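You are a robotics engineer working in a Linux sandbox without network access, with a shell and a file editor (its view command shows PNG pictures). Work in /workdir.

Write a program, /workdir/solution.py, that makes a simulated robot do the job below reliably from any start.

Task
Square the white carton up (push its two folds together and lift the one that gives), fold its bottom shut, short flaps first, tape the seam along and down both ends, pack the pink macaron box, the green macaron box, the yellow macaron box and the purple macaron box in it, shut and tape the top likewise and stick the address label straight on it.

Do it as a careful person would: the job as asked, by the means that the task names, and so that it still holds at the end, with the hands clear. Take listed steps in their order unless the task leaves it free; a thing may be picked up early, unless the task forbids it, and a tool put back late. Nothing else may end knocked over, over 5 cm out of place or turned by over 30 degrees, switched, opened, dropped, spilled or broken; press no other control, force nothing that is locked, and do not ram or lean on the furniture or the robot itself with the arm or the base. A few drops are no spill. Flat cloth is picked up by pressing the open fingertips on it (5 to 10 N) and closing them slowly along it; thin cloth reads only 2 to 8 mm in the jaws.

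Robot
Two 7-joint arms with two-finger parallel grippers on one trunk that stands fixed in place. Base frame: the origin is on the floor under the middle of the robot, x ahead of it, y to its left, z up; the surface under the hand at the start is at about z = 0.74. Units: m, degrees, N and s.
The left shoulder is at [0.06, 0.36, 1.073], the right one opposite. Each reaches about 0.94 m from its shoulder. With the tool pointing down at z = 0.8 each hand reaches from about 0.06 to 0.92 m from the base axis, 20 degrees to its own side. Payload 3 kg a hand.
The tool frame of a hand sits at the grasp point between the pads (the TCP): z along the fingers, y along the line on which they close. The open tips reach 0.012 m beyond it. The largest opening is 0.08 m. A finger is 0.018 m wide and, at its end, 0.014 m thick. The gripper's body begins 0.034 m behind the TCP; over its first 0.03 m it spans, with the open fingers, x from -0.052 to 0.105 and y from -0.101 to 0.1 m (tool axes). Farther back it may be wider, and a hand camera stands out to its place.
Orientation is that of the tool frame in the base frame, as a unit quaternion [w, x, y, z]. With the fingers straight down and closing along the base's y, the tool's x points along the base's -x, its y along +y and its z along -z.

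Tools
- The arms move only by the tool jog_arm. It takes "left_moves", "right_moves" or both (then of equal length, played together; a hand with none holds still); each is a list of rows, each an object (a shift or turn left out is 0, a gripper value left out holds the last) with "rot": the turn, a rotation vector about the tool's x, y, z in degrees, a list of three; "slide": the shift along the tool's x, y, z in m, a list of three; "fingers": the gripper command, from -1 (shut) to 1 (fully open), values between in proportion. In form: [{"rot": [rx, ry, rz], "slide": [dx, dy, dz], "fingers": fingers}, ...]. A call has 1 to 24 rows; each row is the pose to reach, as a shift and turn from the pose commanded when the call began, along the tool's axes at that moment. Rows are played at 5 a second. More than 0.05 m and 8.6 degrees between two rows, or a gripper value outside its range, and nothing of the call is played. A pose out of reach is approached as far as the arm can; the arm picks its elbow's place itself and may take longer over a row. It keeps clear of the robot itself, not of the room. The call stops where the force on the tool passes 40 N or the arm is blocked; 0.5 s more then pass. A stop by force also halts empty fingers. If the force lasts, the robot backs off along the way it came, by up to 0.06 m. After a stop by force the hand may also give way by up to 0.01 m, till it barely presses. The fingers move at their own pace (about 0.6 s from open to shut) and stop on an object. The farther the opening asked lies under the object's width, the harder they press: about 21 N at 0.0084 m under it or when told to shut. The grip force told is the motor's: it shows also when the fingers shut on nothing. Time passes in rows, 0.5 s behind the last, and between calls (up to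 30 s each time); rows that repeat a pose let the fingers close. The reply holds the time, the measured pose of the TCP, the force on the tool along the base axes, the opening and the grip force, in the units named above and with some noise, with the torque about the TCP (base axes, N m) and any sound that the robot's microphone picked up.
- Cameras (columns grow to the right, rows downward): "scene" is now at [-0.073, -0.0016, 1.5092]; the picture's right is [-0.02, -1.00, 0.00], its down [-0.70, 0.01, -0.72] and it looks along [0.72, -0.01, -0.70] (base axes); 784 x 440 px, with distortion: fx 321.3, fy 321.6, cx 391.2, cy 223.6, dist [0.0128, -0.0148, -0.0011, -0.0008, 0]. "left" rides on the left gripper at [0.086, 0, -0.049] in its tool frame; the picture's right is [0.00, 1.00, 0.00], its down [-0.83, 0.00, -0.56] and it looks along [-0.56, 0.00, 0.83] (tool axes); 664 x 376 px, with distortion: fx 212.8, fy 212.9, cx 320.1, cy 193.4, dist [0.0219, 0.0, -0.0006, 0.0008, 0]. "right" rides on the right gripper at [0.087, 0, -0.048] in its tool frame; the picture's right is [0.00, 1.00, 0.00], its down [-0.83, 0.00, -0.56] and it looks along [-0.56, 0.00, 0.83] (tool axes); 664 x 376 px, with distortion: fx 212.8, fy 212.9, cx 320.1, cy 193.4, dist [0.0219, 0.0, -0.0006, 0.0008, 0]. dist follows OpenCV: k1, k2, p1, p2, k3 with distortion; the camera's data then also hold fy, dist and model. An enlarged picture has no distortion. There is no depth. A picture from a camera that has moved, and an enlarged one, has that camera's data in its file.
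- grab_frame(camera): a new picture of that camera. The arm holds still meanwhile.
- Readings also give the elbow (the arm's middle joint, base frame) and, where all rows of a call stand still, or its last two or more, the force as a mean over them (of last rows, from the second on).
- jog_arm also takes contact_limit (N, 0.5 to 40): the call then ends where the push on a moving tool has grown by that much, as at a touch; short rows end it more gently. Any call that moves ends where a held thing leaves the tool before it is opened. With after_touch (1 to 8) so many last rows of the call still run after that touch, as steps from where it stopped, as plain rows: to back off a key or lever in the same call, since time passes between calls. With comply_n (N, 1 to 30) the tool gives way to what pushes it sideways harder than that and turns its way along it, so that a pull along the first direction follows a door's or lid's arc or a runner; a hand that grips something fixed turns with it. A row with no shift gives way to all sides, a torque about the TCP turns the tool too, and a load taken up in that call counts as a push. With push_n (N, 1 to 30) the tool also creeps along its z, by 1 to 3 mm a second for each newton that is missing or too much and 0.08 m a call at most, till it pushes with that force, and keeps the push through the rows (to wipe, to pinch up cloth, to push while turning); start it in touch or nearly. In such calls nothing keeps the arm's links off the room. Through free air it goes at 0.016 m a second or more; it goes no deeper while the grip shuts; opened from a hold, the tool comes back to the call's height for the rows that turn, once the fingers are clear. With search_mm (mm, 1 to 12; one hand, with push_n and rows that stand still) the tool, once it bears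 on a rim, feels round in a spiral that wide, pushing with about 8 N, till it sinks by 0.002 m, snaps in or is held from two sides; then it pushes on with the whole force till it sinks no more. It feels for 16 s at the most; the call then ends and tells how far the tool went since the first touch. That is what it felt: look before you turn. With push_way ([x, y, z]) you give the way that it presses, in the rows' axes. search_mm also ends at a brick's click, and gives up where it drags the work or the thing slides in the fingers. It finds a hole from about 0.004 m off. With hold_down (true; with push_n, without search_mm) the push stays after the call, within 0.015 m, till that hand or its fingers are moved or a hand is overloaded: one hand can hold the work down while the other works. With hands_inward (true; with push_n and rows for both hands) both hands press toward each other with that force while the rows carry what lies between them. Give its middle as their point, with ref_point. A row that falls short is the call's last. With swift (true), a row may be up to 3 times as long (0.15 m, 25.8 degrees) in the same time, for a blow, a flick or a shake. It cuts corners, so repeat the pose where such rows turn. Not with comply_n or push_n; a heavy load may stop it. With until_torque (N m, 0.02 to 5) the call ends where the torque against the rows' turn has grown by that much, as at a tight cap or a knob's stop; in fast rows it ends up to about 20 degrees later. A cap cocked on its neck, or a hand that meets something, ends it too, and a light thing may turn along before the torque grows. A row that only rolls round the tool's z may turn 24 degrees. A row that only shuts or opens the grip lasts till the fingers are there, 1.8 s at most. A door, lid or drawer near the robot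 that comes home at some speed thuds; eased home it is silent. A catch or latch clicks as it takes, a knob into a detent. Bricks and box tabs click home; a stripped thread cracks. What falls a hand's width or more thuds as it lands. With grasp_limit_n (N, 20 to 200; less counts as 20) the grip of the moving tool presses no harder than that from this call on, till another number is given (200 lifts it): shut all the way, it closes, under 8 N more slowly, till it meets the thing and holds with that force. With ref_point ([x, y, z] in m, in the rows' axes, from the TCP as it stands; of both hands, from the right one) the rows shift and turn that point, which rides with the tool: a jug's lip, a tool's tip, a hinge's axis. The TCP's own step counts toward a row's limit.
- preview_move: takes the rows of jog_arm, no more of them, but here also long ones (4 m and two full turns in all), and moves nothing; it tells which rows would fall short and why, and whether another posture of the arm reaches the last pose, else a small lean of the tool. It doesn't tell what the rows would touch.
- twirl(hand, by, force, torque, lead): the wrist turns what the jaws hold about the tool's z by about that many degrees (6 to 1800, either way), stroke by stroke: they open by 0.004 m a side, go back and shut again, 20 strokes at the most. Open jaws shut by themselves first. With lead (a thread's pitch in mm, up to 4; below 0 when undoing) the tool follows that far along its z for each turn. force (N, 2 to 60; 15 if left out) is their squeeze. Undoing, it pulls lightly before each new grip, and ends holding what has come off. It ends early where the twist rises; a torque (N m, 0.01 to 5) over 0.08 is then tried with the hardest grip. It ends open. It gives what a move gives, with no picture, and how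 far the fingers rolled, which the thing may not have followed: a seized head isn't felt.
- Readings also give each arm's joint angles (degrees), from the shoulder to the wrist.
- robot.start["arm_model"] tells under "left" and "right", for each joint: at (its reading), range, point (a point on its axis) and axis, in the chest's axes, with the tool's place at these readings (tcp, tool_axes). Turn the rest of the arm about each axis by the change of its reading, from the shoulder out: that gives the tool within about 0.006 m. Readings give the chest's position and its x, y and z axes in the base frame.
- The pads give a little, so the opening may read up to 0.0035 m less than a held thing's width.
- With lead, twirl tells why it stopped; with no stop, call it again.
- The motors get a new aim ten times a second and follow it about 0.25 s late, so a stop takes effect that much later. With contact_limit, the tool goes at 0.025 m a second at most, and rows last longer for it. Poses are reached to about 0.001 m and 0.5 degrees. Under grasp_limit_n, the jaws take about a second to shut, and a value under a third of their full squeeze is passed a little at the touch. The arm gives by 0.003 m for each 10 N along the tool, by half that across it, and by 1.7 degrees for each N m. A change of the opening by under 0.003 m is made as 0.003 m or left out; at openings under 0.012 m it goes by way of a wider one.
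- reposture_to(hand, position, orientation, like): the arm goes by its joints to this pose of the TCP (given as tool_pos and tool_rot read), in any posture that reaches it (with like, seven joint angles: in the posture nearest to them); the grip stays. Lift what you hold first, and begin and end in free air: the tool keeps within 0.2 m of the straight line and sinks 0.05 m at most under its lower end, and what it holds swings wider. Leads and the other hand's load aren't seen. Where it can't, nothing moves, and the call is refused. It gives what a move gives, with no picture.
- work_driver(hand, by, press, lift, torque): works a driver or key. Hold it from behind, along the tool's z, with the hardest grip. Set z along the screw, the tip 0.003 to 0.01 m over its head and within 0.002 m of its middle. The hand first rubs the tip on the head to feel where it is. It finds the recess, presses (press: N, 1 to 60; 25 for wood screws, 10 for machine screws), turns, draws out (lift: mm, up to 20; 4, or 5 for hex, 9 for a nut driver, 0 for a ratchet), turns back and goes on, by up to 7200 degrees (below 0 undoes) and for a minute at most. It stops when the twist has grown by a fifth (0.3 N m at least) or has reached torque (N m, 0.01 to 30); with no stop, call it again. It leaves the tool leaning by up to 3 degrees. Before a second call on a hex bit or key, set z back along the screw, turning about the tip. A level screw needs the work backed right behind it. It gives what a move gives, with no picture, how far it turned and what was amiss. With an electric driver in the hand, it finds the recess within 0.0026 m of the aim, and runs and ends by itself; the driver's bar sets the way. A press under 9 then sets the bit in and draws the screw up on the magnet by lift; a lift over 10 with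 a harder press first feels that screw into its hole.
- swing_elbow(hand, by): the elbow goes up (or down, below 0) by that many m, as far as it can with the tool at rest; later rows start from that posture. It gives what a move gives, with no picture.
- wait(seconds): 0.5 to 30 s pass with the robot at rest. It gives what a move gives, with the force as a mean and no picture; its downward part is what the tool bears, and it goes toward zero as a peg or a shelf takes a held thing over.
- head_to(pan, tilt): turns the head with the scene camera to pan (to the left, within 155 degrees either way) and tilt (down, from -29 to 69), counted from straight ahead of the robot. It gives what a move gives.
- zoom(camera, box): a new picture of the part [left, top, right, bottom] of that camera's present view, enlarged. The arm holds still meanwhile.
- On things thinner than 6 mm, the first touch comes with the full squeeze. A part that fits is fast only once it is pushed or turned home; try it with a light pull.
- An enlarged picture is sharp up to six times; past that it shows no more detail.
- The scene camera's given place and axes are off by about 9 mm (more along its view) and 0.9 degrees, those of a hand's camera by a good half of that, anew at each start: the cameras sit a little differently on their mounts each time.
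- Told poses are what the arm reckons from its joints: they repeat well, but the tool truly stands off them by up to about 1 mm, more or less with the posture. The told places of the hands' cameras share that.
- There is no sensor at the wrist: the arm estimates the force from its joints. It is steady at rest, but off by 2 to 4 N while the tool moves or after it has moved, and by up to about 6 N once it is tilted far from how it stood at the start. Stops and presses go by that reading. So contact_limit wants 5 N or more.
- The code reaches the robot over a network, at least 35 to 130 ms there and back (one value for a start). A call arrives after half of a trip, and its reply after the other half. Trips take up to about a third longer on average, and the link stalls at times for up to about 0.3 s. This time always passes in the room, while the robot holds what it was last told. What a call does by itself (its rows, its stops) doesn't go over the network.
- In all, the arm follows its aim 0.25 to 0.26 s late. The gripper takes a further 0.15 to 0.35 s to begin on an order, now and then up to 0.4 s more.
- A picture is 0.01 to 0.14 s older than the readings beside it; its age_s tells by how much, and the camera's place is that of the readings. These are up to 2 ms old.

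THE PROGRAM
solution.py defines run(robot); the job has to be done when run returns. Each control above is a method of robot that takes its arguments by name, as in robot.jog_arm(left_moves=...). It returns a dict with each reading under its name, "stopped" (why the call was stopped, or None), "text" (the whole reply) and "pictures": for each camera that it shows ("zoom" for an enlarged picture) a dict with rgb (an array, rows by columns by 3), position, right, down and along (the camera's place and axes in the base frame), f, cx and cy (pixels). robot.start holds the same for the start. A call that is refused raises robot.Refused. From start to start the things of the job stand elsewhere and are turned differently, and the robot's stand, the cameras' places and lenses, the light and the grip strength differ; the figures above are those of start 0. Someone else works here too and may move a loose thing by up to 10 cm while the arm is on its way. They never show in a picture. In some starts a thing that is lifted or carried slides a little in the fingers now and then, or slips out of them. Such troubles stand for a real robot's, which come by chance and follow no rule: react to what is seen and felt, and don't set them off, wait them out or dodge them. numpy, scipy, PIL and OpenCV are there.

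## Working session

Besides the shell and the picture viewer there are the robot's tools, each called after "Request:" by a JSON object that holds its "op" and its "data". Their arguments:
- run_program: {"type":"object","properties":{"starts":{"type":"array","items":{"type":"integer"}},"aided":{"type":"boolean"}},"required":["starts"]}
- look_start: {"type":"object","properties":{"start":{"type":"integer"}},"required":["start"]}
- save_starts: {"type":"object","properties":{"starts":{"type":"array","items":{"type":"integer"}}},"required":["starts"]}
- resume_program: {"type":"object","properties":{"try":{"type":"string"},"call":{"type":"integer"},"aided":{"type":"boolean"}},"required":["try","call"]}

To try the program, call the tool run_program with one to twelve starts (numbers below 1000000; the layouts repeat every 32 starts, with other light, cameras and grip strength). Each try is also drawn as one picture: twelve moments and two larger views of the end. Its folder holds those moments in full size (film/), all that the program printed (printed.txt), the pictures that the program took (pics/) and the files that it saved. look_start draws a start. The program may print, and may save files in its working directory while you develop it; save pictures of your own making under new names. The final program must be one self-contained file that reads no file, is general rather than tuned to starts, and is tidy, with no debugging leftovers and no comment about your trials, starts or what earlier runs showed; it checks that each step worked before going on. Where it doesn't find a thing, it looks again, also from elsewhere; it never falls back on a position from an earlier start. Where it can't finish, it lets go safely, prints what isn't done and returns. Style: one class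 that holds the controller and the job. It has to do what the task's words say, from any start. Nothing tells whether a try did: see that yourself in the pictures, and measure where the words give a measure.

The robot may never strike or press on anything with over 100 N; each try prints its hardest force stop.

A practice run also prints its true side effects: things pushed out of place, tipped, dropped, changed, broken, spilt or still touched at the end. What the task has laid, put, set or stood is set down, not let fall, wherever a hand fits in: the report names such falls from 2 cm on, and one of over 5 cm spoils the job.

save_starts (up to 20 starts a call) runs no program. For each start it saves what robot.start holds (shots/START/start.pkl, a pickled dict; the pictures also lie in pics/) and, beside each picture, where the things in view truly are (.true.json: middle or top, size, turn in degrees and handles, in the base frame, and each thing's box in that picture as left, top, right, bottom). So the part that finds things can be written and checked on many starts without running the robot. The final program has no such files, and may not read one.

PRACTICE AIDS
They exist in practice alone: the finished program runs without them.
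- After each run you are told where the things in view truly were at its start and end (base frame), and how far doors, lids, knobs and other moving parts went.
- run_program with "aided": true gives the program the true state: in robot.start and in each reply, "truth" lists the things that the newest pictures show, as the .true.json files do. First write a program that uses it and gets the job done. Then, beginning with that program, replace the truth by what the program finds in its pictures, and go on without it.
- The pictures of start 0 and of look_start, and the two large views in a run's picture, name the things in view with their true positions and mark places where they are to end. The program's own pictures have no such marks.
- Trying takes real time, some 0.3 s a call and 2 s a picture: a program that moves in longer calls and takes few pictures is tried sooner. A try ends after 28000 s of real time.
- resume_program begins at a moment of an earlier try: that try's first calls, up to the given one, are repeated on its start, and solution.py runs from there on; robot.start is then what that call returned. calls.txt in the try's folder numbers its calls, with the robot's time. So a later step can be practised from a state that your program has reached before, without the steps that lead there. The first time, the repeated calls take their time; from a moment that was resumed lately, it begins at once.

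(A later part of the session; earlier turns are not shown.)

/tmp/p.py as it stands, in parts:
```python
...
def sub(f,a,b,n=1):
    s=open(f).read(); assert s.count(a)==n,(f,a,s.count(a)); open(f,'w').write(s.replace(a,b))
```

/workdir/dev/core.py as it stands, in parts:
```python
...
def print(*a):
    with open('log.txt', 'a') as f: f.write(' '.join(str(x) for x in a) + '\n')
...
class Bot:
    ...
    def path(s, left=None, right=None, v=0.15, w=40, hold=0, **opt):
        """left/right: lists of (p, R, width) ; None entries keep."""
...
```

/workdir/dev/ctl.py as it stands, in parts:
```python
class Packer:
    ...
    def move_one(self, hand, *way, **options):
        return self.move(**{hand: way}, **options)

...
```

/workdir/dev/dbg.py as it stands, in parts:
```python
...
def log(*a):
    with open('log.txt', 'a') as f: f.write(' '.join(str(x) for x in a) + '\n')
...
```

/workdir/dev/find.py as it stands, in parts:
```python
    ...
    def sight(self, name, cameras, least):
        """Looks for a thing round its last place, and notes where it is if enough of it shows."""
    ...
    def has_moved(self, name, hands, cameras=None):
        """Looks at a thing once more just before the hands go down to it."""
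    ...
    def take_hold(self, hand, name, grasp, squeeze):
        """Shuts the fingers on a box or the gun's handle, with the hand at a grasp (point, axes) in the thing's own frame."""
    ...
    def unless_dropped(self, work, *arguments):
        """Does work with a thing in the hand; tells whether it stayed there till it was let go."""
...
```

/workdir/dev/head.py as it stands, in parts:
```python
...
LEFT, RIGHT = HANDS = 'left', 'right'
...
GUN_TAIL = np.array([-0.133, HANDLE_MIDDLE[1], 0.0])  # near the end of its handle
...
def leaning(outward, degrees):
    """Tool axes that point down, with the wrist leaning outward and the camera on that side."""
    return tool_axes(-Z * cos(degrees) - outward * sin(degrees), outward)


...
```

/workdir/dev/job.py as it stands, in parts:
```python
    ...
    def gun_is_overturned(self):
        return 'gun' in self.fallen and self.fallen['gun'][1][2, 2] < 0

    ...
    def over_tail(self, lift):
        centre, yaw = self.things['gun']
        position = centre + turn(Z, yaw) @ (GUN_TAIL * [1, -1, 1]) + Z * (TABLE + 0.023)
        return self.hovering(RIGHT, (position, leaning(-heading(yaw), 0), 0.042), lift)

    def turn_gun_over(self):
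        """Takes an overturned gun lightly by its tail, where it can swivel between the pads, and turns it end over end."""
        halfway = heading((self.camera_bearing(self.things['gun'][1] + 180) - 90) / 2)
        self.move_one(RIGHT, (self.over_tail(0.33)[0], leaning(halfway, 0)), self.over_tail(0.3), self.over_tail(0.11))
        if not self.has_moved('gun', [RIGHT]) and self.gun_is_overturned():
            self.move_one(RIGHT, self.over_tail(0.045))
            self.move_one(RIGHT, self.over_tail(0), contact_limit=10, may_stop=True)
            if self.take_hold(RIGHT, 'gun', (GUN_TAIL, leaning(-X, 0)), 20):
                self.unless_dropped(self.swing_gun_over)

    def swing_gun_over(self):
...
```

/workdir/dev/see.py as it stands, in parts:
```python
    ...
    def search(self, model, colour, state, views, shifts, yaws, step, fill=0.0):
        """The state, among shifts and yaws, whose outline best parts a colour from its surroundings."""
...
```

```bash
cd /workdir/runs; sed -n 170,215p 047_start209/log.txt | grep -v -E "LAG|fallen" | cut -c1-150; ls 047_start209; head -5 047_start209/calls.txt | cut -c1-200
```

```text
#184 t334 turn_gun_over:1075<take_gun:1104 R[558 -356 872] F[2 0 -1] o42 | bbf90 bw92 fbf90 in[589  28 926] y170 lbf90 lw88 rbf90 rw88
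  sight gun ['right'] True 0.76 moved [0 7] err [3 1] -1
#186 t336 turn_gun_over:1077<take_gun:1104 R[561 -354 807] F[1 -1 1] o42 | bbf90 bw92 fbf90 in[589  28 926] y170 lbf90 rbf90 rw88
#187 t338 turn_gun_over:1078<take_gun:1104 R[562 -354 797] F[0 0 2] o42 STOP stopped in row 1 (right hand): the force on the tool changed by as much a
#188 t340 take_hold:699<turn_gun_over:1079 R[562 -354 797] F[1 0 -1] o0 | bbf90 bw92 fbf90 in[589  28 926] y170 lbf90 rbf90 rw88
#189 t342 take_gun:1113<tidy_gun:1261 R[562 -354 797] F[1 0 -1] o60 | bbf90 bw92 fbf90 in[589  28 926] y170 lbf90 rbf90 rw88
#190 t345 park:387<take_gun:1114 R[539 -281 1130] F[1 -1 -1] o80 | bbf90 bw92 fbf90 in[589  28 926] y170 lbf90 lw88 rbf90 rw88
  sight gun ['scene'] True 0.63 moved [ 0 -7] err [ 3 -5] -4
#192 t349 turn_gun_over:1075<take_gun:1104 R[558 -356 873] F[2 1 0] o44 | bbf90 bw92 fbf90 in[589  28 926] y170 lbf90 lw88 rbf90 rw88
  sight gun ['right'] True 0.72 moved [ 7 14] err [10  9] -2
#194 t352 take_gun:1113<tidy_gun:1261 R[558 -355 873] F[1 0 0] o60 | bbf90 bw92 fbf90 in[589  28 926] y170 lbf90 lw88 rbf90 rw88
#195 t355 park:387<take_gun:1114 R[539 -281 1131] F[1 0 -1] o80 | bbf90 bw92 fbf90 in[589  28 926] y170 lbf90 lw88 rbf90 rw88
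  sight gun ['scene'] True 0.62 moved [ -6 -15] err [ 3 -6] -4
#197 t359 turn_gun_over:1075<take_gun:1104 R[558 -356 872] F[1 0 -1] o44 | bbf90 bw92 fbf90 in[589  28 926] y170 lbf90 lw88 rbf90 rw88
  sight gun ['right'] True 0.75 moved [-1  7] err [3 1] -1
#199 t361 turn_gun_over:1077<take_gun:1104 R[561 -353 808] F[0 0 0] o42 | bbf90 bw92 fbf90 in[589  28 926] y170 lbf90 rbf90 rw88
#200 t363 turn_gun_over:1078<take_gun:1104 R[562 -353 763] F[0 0 2] o42 | bbf90 bw92 fbf90 in[589  28 926] y170 lbf90 rbf90 rw88
#201 t365 take_hold:699<turn_gun_over:1079 R[561 -353 763] F[1 0 0] o22 | bbf90 bw92 fbf90 in[589  28 926] y170 lbf90 rbf90 rw88
  held [  4.1 -21.1] 0.68
#203 t371 swing_gun_over:1092<unless_dropped:740 R[562 -354 1030] F[0 0 -6] o22 T[-0. 0.4 -0.1] g22 gun[88 -34 124] t112 | bbf90 bw92 fbf90 in[589  28
#204 t374 swing_gun_over:1092<unless_dropped:740 R[561 -354 1120] F[2 0 -6] o22 T[-0.1 0.5 -0. ] g22 gun[88 -34 125] t112 | bbf90 bw92 fbf90 in[589  2
#205 t379 swing_gun_over:1093<unless_dropped:740 R[817 -202 1099] F[0 -1 -6] o22 T[0. 0.1 0. ] g22 gun[91 -34 126] t95 | bbf90 bw92 fbf90 in[589  28 9
#206 t381 swing_gun_over:1093<unless_dropped:740 R[855 -188 1097] F[1 -1 -6] o22 T[0.1 0.3 0. ] g22 gun[90 -34 125] t76 | bbf90 bw92 fbf90 in[589  28 
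#207 t385 swing_gun_over:1095<unless_dropped:740 R[855 -188 1019] F[2 1 -4] o22 T[-0.1 0.3 -0.2] g22 gun[90 -34 125] t76 STOP stopped in row 2 (right 
#208 t390 swing_gun_over:1096<unless_dropped:740 R[593 -202 912] F[0 1 1] o22 T[0.1 0.2 0.1] g20 gun[228 -33 90] t33 | bbf90 bw92 fbf90 in[589  28 926
#209 t393 swing_gun_over:1096<unless_dropped:740 R[540 -205 772] F[2 -1 -1] o22 T[0.2 0.3 -0. ] g20 gun[265 -34 0] t2 | bbf90 bw92 fbf90 in[589  28 92
#210 t395 release:756<swing_gun_over:1097 R[540 -205 772] F[2 -1 -1] o42 T[0.3 0.4 -0. ] g0 gun[265 -34 3] t0 | bbf90 bw92 fbf90 in[589  28 926] y170 
#211 t397 release:758<swing_gun_over:1097 R[540 -205 832] F[1 0 -1] o42 | bbf90 bw92 fbf90 in[589  28 926] y170 lbf90 lw88 rbf90
#212 t400 swing_gun_over:1099<unless_dropped:740 R[541 -280 1132] F[2 0 -1] o42 | bbf90 bw92 fbf90 in[589  28 926] y170 lbf90 lw88 rbf90
#213 t401 take_gun:1113<tidy_gun:1261 R[541 -280 1132] F[1 0 -1] o60 | bbf90 bw92 fbf90 in[589  28 926] y170 lbf90 lw88 rbf90
#214 t403 park:387<take_gun:1114 R[541 -280 1132] F[1 0 0] o80 | bbf90 bw92 fbf90 in[589  28 926] y170 lbf90 lw88 rbf90
#215 t405 take_posture:395<park:391 reposture_to R[540 -280 1130] F[0 0 1] o80 | bbf90 bw92 fbf90 in[589  28 926] y170 lbf90 lw88 rbf90
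  sight gun ['scene'] True 0.94 moved [-1  0] err [ 1 -2] -1
#217 t409 take_gun:1106<tidy_gun:1261 R[637 -200 882] F[0 1 0] o60 | bbf90 bw92 fbf90 in[589  28 926] y170 lbf90 lw88 rbf90
  sight gun ['right'] True 0.95 moved [-1  1] err [ 0 -1] -1
#219 t411 take_gun:1109<tidy_gun:1261 R[637 -199 818] F[0 0 0] o60 | bbf90 bw92 fbf90 in[589  28 926] y170 lbf90 lw88 rbf90
#220 t412 take_gun:1110<tidy_gun:1261 R[637 -199 772] F[0 -1 -1] o60 | bbf90 bw92 fbf90 in[589  28 926] y170 lbf90 lw88
calls.txt
film
film.png
full.txt
log.txt
pics
printed.txt
solution.py
state_0.pkl
state_1.pkl
state_2.pkl
state_3.pkl
state_4.pkl
state_5.pkl
state_6.pkl
state_7.pkl
state_8.pkl
stops.txt
views
1 3.4 s jog_arm
2 4.5 s head_to
3 4.7 s grab_frame
4 4.8 s zoom
5 5.2 s zoom
```

```bash
cd /workdir/runs; python3 - <<'E'
import glob,re
for f in sorted(glob.glob('04[1-7]_start*/log.txt')):
    stage=''
    out=[]
    for l in open(f):
        if l.startswith('=== stage'): stage=l.split()[2]
        m=re.search(r'^\s+(sight (\w+) (\[.*?\])|carton) (True|False) ([\d.]+).*?moved \[\s*(-?\d+)\s+(-?\d+)\]',l)
        if m and m[4]=='True':
            d=(int(m[6])**2+int(m[7])**2)**.5
            if d>25 and not (m[2]=='flat' and m[3]=="['scene']" and not out): out.append('%s:%s %s%.0f'%(stage,m[2] or 'carton',(m[3] or '')[:4],d))
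    print(f[:12],' | '.join(out))
E
```

```text
041_start16/ 
041_start17/ 
041_start18/ 
041_start19/ 
041_start20/ 
041_start21/ 
041_start22/ 
041_start23/ 
041_start24/ 
041_start25/ 4:pink ['le80
043_start26/ 
043_start27/ 4:pink ['le81
043_start28/ 
043_start29/ 0:purple ['sc58
043_start30/ 
043_start31/ 
043_start48/ 
043_start49/ 4:pink ['sc79 | 6:gun ['sc61 | 6:gun ['sc62
045_start32/ 
045_start33/ 
045_start34/ 4:purple ['sc87
045_start35/ 
045_start36/ 
045_start37/ 0:purple ['sc116
045_start38/ 4:purple ['sc80
045_start39/ 0:purple ['sc37
045_start61/ 0:purple ['sc88
045_start80/ 0:pink ['sc54
046_start40/ 
046_start41/ 
046_start42/ 
046_start43/ 
046_start44/ 
046_start45/ 0:pink ['sc39 | 0:purple ['sc59
046_start46/ 
046_start47/ 
046_start52/ 4:pink ['sc40 | 4:pink ['sc33
046_start53/ 
046_start64/ 
047_start195 6:gun ['sc41
047_start198 0:pink ['sc53
047_start209 2:gun ['sc72 | 4:green ['sc34
047_start210 2:gun ['ri27 | 2:gun ['ri29 | 2:gun ['ri43
047_start211 
047_start214 2:gun ['sc41 | 4:yellow ['sc34
047_start215 
047_start216 4:green ['sc57
047_start217 4:green ['sc93 | 4:purple ['sc98 | 4:purple ['sc114 | 6:gun ['sc109
```

```bash
cd /workdir/dev; python3 -c "import black" ; python3 -c "import yapf"; python3 -c "import autopep8"; python3 -c "import pyflakes"; cat mk.py; for f in head.py geo.py ctl.py see.py find.py job.py; do awk -v f=$f 'length>120{n++} length>130{m++} END{print f,n,m}' $f; done; cat /tmp/p.py
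```

```text
#!/usr/bin/env python3
"""mk.py final | mk.py CLASS [last=N] [from=TRY:STAGE] [see=file] [extra=file]"""
import sys,glob,re,py_compile
a=dict(x.split('=') for x in sys.argv[2:]); D='/workdir/dev/'
src=''.join(open(D+f).read() for f in ('head.py','geo.py','ctl.py','see.py','find.py','job.py'))
if sys.argv[1]!='final':
    res={}
    if 'from' in a:
        t,st=a['from'].split(':')
        for f in sorted(glob.glob(f'/workdir/runs/{t}_start*/state_{st}.pkl')):
            import pickle; res[int(re.search(r'_start(\d+)',f).group(1))]=open(f,'rb').read(); print(f,'call',pickle.load(open(f,'rb'))['n'])
    src+=open(D+'dbg.py').read()+(open(D+a['extra']).read() if 'extra' in a else '')+f'\nRESUME={res!r}\nLAST={a.get("last",7)}\nCLASS={sys.argv[1]}\n'
open('/workdir/solution.py','w').write(src); py_compile.compile('/workdir/solution.py',doraise=True)
head.py 2 1
geo.py 6 2
ctl.py 4 1
see.py 8 2
find.py 21 10
job.py 40 19
import re
def sub(f,a,b,n=1):
    s=open(f).read(); assert s.count(a)==n,(f,a,s.count(a)); open(f,'w').write(s.replace(a,b))Traceback (most recent call last):
  File "<string>", line 1, in <module>
    import black
ModuleNotFoundError: No module named 'black'
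Traceback (most recent call last):
  File "<string>", line 1, in <module>
    import yapf
ModuleNotFoundError: No module named 'yapf'
Traceback (most recent call last):
  File "<string>", line 1, in <module>
    import autopep8
ModuleNotFoundError: No module named 'autopep8'
Traceback (most recent call last):
  File "<string>", line 1, in <module>
    import pyflakes
ModuleNotFoundError: No module named 'pyflakes'
```

```bash
cd /workdir/dev; cp -r . /tmp/dev_bak47 2>/dev/null; python3 - <<'E'
import sys; sys.path.insert(0,'/tmp')
from p import sub
sub('job.py',"""        self.move_one(RIGHT, (self.over_tail(0.33)[0], leaning(halfway, 0)), self.over_tail(0.3), self.over_tail(0.11))
        if not self.has_moved('gun', [RIGHT]) and self.gun_is_overturned():
            self.move_one(RIGHT, self.over_tail(0.045))
            self.move_one(RIGHT, self.over_tail(0), contact_limit=10, may_stop=True)
            if self.take_hold(RIGHT, 'gun', (GUN_TAIL, leaning(-X, 0)), 20):
                self.unless_dropped(self.swing_gun_over)
""","""        self.move_one(RIGHT, (self.over_tail(0.33)[0], leaning(halfway, 0)), self.over_tail(0.3), self.over_tail(0.11))
        if self.sight('gun', [RIGHT], 0.45) and self.gun_is_overturned():
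            self.move_one(RIGHT, self.over_tail(0.11), self.over_tail(0), contact_limit=12, may_stop=True)
            if self.take_hold(RIGHT, 'gun', (GUN_TAIL, leaning(-X, 0)), 20):
                self.unless_dropped(self.swing_gun_over)
""")
E
for f in head.py geo.py ctl.py see.py find.py job.py; do awk -v f=$f 'length>120{print f":"NR": "$0}' $f; done | wc -c
```

```text
11627
```

```bash
cd /workdir/dev; for f in head.py geo.py ctl.py see.py find.py job.py; do awk -v f=$f 'length>120{print f":"NR": "$0}' $f; done
```

```text
head.py:18:     (-0.02, 0.101, (-0.034, -0.107)), (0.02, 0.101, (-0.034, -0.107)), (0.108, 0.013, (-0.047, -0.08)), (-0.052, 0.017, (-0.044, -0.081)))
head.py:21: TAPING_JOINTS = [-2, 16, 3, 114, 110, 88, 59]  # from here the right arm follows the whole seam within its joints' ranges
geo.py:8:     return [(vec(*state[:2], TABLE) + frame @ centre, turn(Z, state[2] + yaw), vec(*size) / 2) for centre, yaw, size in blocks]
geo.py:30:         solid.append((foot + Z * (TABLE + level) / 2, np.column_stack([run, outward, Z]), vec(length + CARD, CARD, level - TABLE) / 2))
geo.py:59: # For each loose thing: its solid, its colour, the yaws it may have, and how wide a gap the print on it leaves in that colour.
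geo.py:66:     return np.array([(x, y, 0) for x in np.arange(-x_reach, x_reach + 1e-6, step) for y in np.arange(-y_reach, y_reach + 1e-6, step)])
geo.py:116:     return np.dstack([hue - np.median(hue[wood], axis=0) + np.float32(HUES['wood']), brightness / np.median(brightness[wood])])
geo.py:123:     closeness = {name: np.exp(-np.linalg.norm(tone[..., :2] - np.float32(hue), axis=-1) / 0.04) for name, hue in HUES.items()}
ctl.py:61:                 seconds = max(np.linalg.norm(shift) / speed, np.linalg.norm(twist) / spin) * (np.pi / 2 if gently else 1)
ctl.py:79:         """Keeps the aim true where the arm stayed behind it by more than it gives; tells whether it came near enough."""
ctl.py:88:         return min(counts, key=lambda count: sum(np.linalg.norm(self.measured(hand)[0] - way[count - 1][0]) for hand, way in part.items()))
ctl.py:96:         rows = {hand: way + way[-1:] * round(5 * hold) for hand, way in self.interpolate(ways, speed, spin, gently).items()}
see.py:33:         correction, axes = self.corrections[view['camera']], np.column_stack([view['right'], view['down'], view['along']])
see.py:34:         return view['position'] + axes @ correction[:3], axes @ Rotation.from_rotvec(np.radians(correction[3:])).as_matrix()
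see.py:59:                 inside, outside = (sample(colour_map, self.project(view, points + outward * side * 0.7 * step)) for side in (-1, 1))
see.py:81:         owners, spots, pixels, tangents, normals, scale = (part[shown] for part in (owners, spots, pixels, tangents, normals, scale))
see.py:85:         profiles = np.mean([sample(view['tones'], lines + tangents[:, None] * aside) for aside in (-3, -1.5, 0, 1.5, 3)], axis=0)
see.py:87:         change = np.hypot(np.linalg.norm((outer - inner)[..., :2], axis=2), (outer - inner)[..., 2] / (outer + inner)[..., 2])
see.py:115:             state = guess + spread * least_squares(residuals, (state - guess) / spread, method='lm', ftol=1e-4, xtol=1e-4).x
see.py:117:             share = np.mean(weights * (np.abs(np.concatenate([self.misfits(solid, match) for match in matches])) < 0.0015))
find.py:6:         state = self.search(model, colour, state, views, grid(0.02, 0.02, 0.004), state[2] + np.arange(-9, 10, 3), 0.005, fill)
find.py:20:         return [hand for hand in HANDS if np.linalg.norm(self.aim[hand][0] - self.park_pose(hand)[0]) < 0.02 and self.opening(hand) > 0.07]
find.py:29:         """A loose thing's state, and the share of it that shows. Once fallen, a box may lie askew on something and the gun on its back."""
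find.py:38:         guesses = [vec(*(flat[:2] + to_eye[:2] / to_eye[2] * lift), flat[2], lift, pitch, 0) for lift, pitch in ((0.025, -20), (0.025, 20), (0.045, 0))]
find.py:39:         askew = max((self.fit(box_solid, name, guess, vec(0.02, 0.02, 10, 0.015, 12, 10), views, (0.02, 0.012, 0.006, 0.003, 0.002))
find.py:44:         """Searches the whole table for things: from the head and with the parked hands, from several places if need be."""
find.py:96:         for ahead, aside, height, bearing in ((0.055, 0.2, 0.33, 40), (-0.13, 0.15, 0.33, 160), (-0.03, 0.13, 0.15, 110)):
find.py:97:             self.move(**{hand: [self.lookout(hand, centre[0] + ahead, centre[1] + aside * SIDE[hand], height, bearing)] for hand in HANDS})
find.py:101:         state, share = self.fit(model, 'white', vec(*centre[:2], yaw, *np.zeros(18)), spread, views, (0.025, 0.015, 0.008, 0.004, 0.002, 0.002))
find.py:124:         self.table_back = depths[self.colour_at(view, 'wood', points).mean(axis=1) > 0.75].max(initial=self.table_edge + 0.4)
find.py:139:         finds = [self.locate(look, self.carton_views, vec(*self.centre[:2], self.yaw, 0, *flaps), (reach, reach), (3, 10, 10, 10, 10))
find.py:151:                 self.move(**{hand: [self.lookout(hand, x + ahead, y + 0.26 * SIDE[hand], 0.38, bearing)] for hand in hands})
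find.py:163:         top = [self.on_carton(along, across, self.rim + CARD / 2) for along in np.linspace(-0.1, 0.1, 21) for across in (-0.01, 0.01)]
find.py:164:         end = [self.on_carton(-END_HINGE - CARD / 2, across, self.rim - down) for down in (0.012, 0.02, 0.028) for across in (-0.01, 0.01)]
find.py:168:         lids = [self.on_carton(along, across, TABLE + 2 * CARD + BOX[2]) for along, across, _ in grid(LENGTH / 2, WIDTH / 2, 0.003)]
find.py:172:         """The yaw, against the carton's, of a label near a place, judged by its red stripe; None if it does not show."""
find.py:183:         """Shuts the fingers on a box or the gun's handle, with the hand at a grasp (point, axes) in the thing's own frame."""
find.py:197:         """The held thing's shift and turn in the tool frame, as the hand's camera shows them, and the share of it that shows."""
find.py:205:         return max((self.fit(block, LOOKS[held['name']][1], vec(0, 0, 0, 0, pitch, 0), vec(1e-5, 0.002, 0.01, 1, 10, 1), views,
find.py:206:                              (0.012, 0.008, 0.005, 0.003, 0.002, 0.001)) for pitch in (0, -16, 16)), key=lambda find: find[1])
find.py:214:         """Follows the held thing if it has slid or swung between the pads; tells whether it still sits nearly as it did."""
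job.py:18:         return np.vstack([outline(centre + heading(yaw) * 0.026, yaw, (0.06, 0.06)), outline(centre, yaw, (LABEL_LENGTH / 2, LABEL_WIDTH / 2))])
job.py:22:         rings = [self.feeder(), *self.snags] + [outline(*self.things[name], BOX[:2] / 2) for name in self.unpacked if name != but]
job.py:24:             carton = (*self.things['flat'], FLAT_HALF) if self.centre is None else (self.centre, self.yaw, vec(END_HINGE, SIDE_HINGE))
job.py:42:                     way = np.array([[*start, start_yaw], [*middle, start_yaw + (yaw - start_yaw) * early_turn], [*goal, yaw]])
job.py:91:         return self.at_folds(middle + diagonal * span / 2, middle - diagonal * span / 2, (max(lean, steepest - 42), lean), pitch)
job.py:100:             return self.at_folds(middle + diagonal * (half + gap) + Z * lift, middle - diagonal * (half + gap) + Z * lift)
job.py:114:         self.move_both([self.holding_folds(raised + (place - raised) * part, heading(yaw * (1 - part) + 90), 90, 90 * part)
job.py:116:         self.move_both([self.holding_folds(place, Y, corner, 90) for corner in (100, 110, 118, 124)], speed=0.04, hold=4)
job.py:121:         self.move_both([self.holding_folds(standing + Z * 0.16, Y, 45, 90), self.holding_folds(standing + Z * 0.24, Y, 20, 25)])
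job.py:135:         """Where both arms reach all of the carton, with room behind it for the gun and beside it for the hand that takes the gun."""
job.py:137:         place, (position, axes, _) = vec(x, np.interp(x, [0.5, 0.57, 0.59, 0.63], [0.04, 0, 0, -0.04]), 0), self.over_handle(0)
job.py:212:         self.move_both([[self.hovering(hand, (middle + heading(bearing) * SIDE[hand] * 0.16, leaning(heading(bearing) * SIDE[hand], 0), 0.07), 0)
job.py:223:             leans, reach = (np.clip(angle / 2 + 15, 5, 23), np.clip(angle / 4, -6, 23)), np.interp(angle, [60, 110], [0.055, 0.048])
job.py:236:             return self.at_flap(hand, 'long', angle, True, 10 + 0.28 * max(angle, 0), np.interp(angle, [0, 50, 90], [0.075, 0.048, 0.042]))
job.py:246:         self.move_both([self.at_flaps('long', angle, True, 10) for angle in (-55, -45, -30, -15, 2)], speed=0.1, hold=0.6)
job.py:279:         """Where the hand takes the gun, in the gun's own frame: by its handle, close to the roll, where its weight pries least."""
job.py:300:         """Takes an overturned gun lightly by its tail, where it can swivel between the pads, and turns it end over end."""
job.py:316:         first, last = self.camera_bearing(self.things['gun'][1] + 180), self.camera_bearing(azimuth(self.gun_home[1][:, 0]))
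job.py:319:         self.move_one(RIGHT, *(self.hovering(RIGHT, (hanging[0] + (standing[0] - hanging[0]) * part, leaning(heading(first + (last - first) * part), 0), None), 0)
job.py:325:         self.move_one(RIGHT, self.shifted(RIGHT, Z * 0.25), (self.park_pose(RIGHT)[0], leaning(heading((last - 90) / 2), 0)))
job.py:358:         return self.holding(self.on_carton(along, self.lane + across, self.rim + CARD / 2 + height) - gun_axes @ GUN_ROLLER, gun_axes)
job.py:381:         """Steps the roller on from a free place till it presses with a force or begins to pry the grip; tells where, if it does."""
job.py:433:         self.roll_tape(*[(side * (END_HINGE + CARD / 2 + radius * cos(angle)), radius * sin(angle) - 0.002 * cos(angle), tilt)
job.py:439:         On the walls the gun points as straight at them as there is room for: a side load on its nose pries the grip open.
job.py:444:         self.move_one(RIGHT, self.roller_at(end + 0.027, 0.01, far_tilt), self.roller_at(end + 0.023, -TAIL, far_tilt), speed=0.08, spin=30)
job.py:471:         self.move_one(RIGHT, self.roller_at(np.interp(self.centre[0], [0.585, 0.635], [END_HINGE, 0.03]), 0.07, 10, -0.15), speed=0.125, spin=38, gently=True)
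job.py:522:         self.move_both([squeezing(TABLE + 0.33, 0, -60, 0.1), squeezing(TABLE + 0.26, 0, -38, 0.03), squeezing(start, 0, -38, 0.015)])
job.py:524:         self.move_both([squeezing(carried, 0, -20)] + [squeezing(carried, roll, lean) for roll, lean in ((45, -5), (90, 0), (135, 5), (180, 20))]
job.py:528:         self.move_both([squeezing(finish, 180, 25, 0.02), squeezing(TABLE + 0.26, 180, 25, 0.05), squeezing(TABLE + 0.3, 90, 0, 0.1)])
job.py:590:         A roll adds reach, or lifts the hand over the feeder. With like, the grip is to be the same hand's, turned the same way.
job.py:594:         by_feeder, clutter, grips = rectangle_gap(self.feeder(), centre, yaw, (0.06, 0.1)) < 0.01, self.clutter(but=name), []
job.py:603:                 grips.append((1000 * hindrance + 10 * too_low + 0.2 * abs(roll) + 0.01 * abs(bearing - 110) - opening, pose, hindrance))
job.py:694:         spots = [vec(x, y * side, 0) for x in np.arange(self.table_edge + 0.09, 0.8, 0.02) for y in np.arange(0.24, 0.5, 0.02)]
job.py:695:         spots = [spot for spot in spots if self.is_handy(name, spot - Y * 0.01, yaw, place) and self.room_to_grip(spot, yaw, place) > 0.02]
job.py:697:         spot = max(spots, key=lambda spot: min(0.045, rectangle_gap(clutter, spot, yaw, BOX[:2] / 2)) - 0.02 * np.linalg.norm(spot - centre))
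job.py:733:             return self.holding(low_edge + rolled @ (outward * BOX[1] + Z * BOX[2]) / 2, rolled @ turn(Z, self.yaw + 90 * SIDE[hand]))
job.py:807:         return self.on_carton(along, across, self.rim + CARD / 2 + FINGER * sin(35) + lift) - axes[:, 2] * TIP, axes, 0.0
job.py:815:         twist = self.find_stripe(self.views_of(shown, (0.1, 0.1), ['scene', RIGHT], shown[2] + 0.03), shown - Z * 0.004, 30)
job.py:820:             return self.pinching(far_end + 2 * third * (Z * sin(rise) - self.along * cos(rise)) + Z * lift, forward, slope)
job.py:849:                 self.move_one(hand, (self.park_pose(hand)[0] + X * 0.05 + Z * 0.04, self.aim[hand][1]), speed=0.1, may_stop=True)
```

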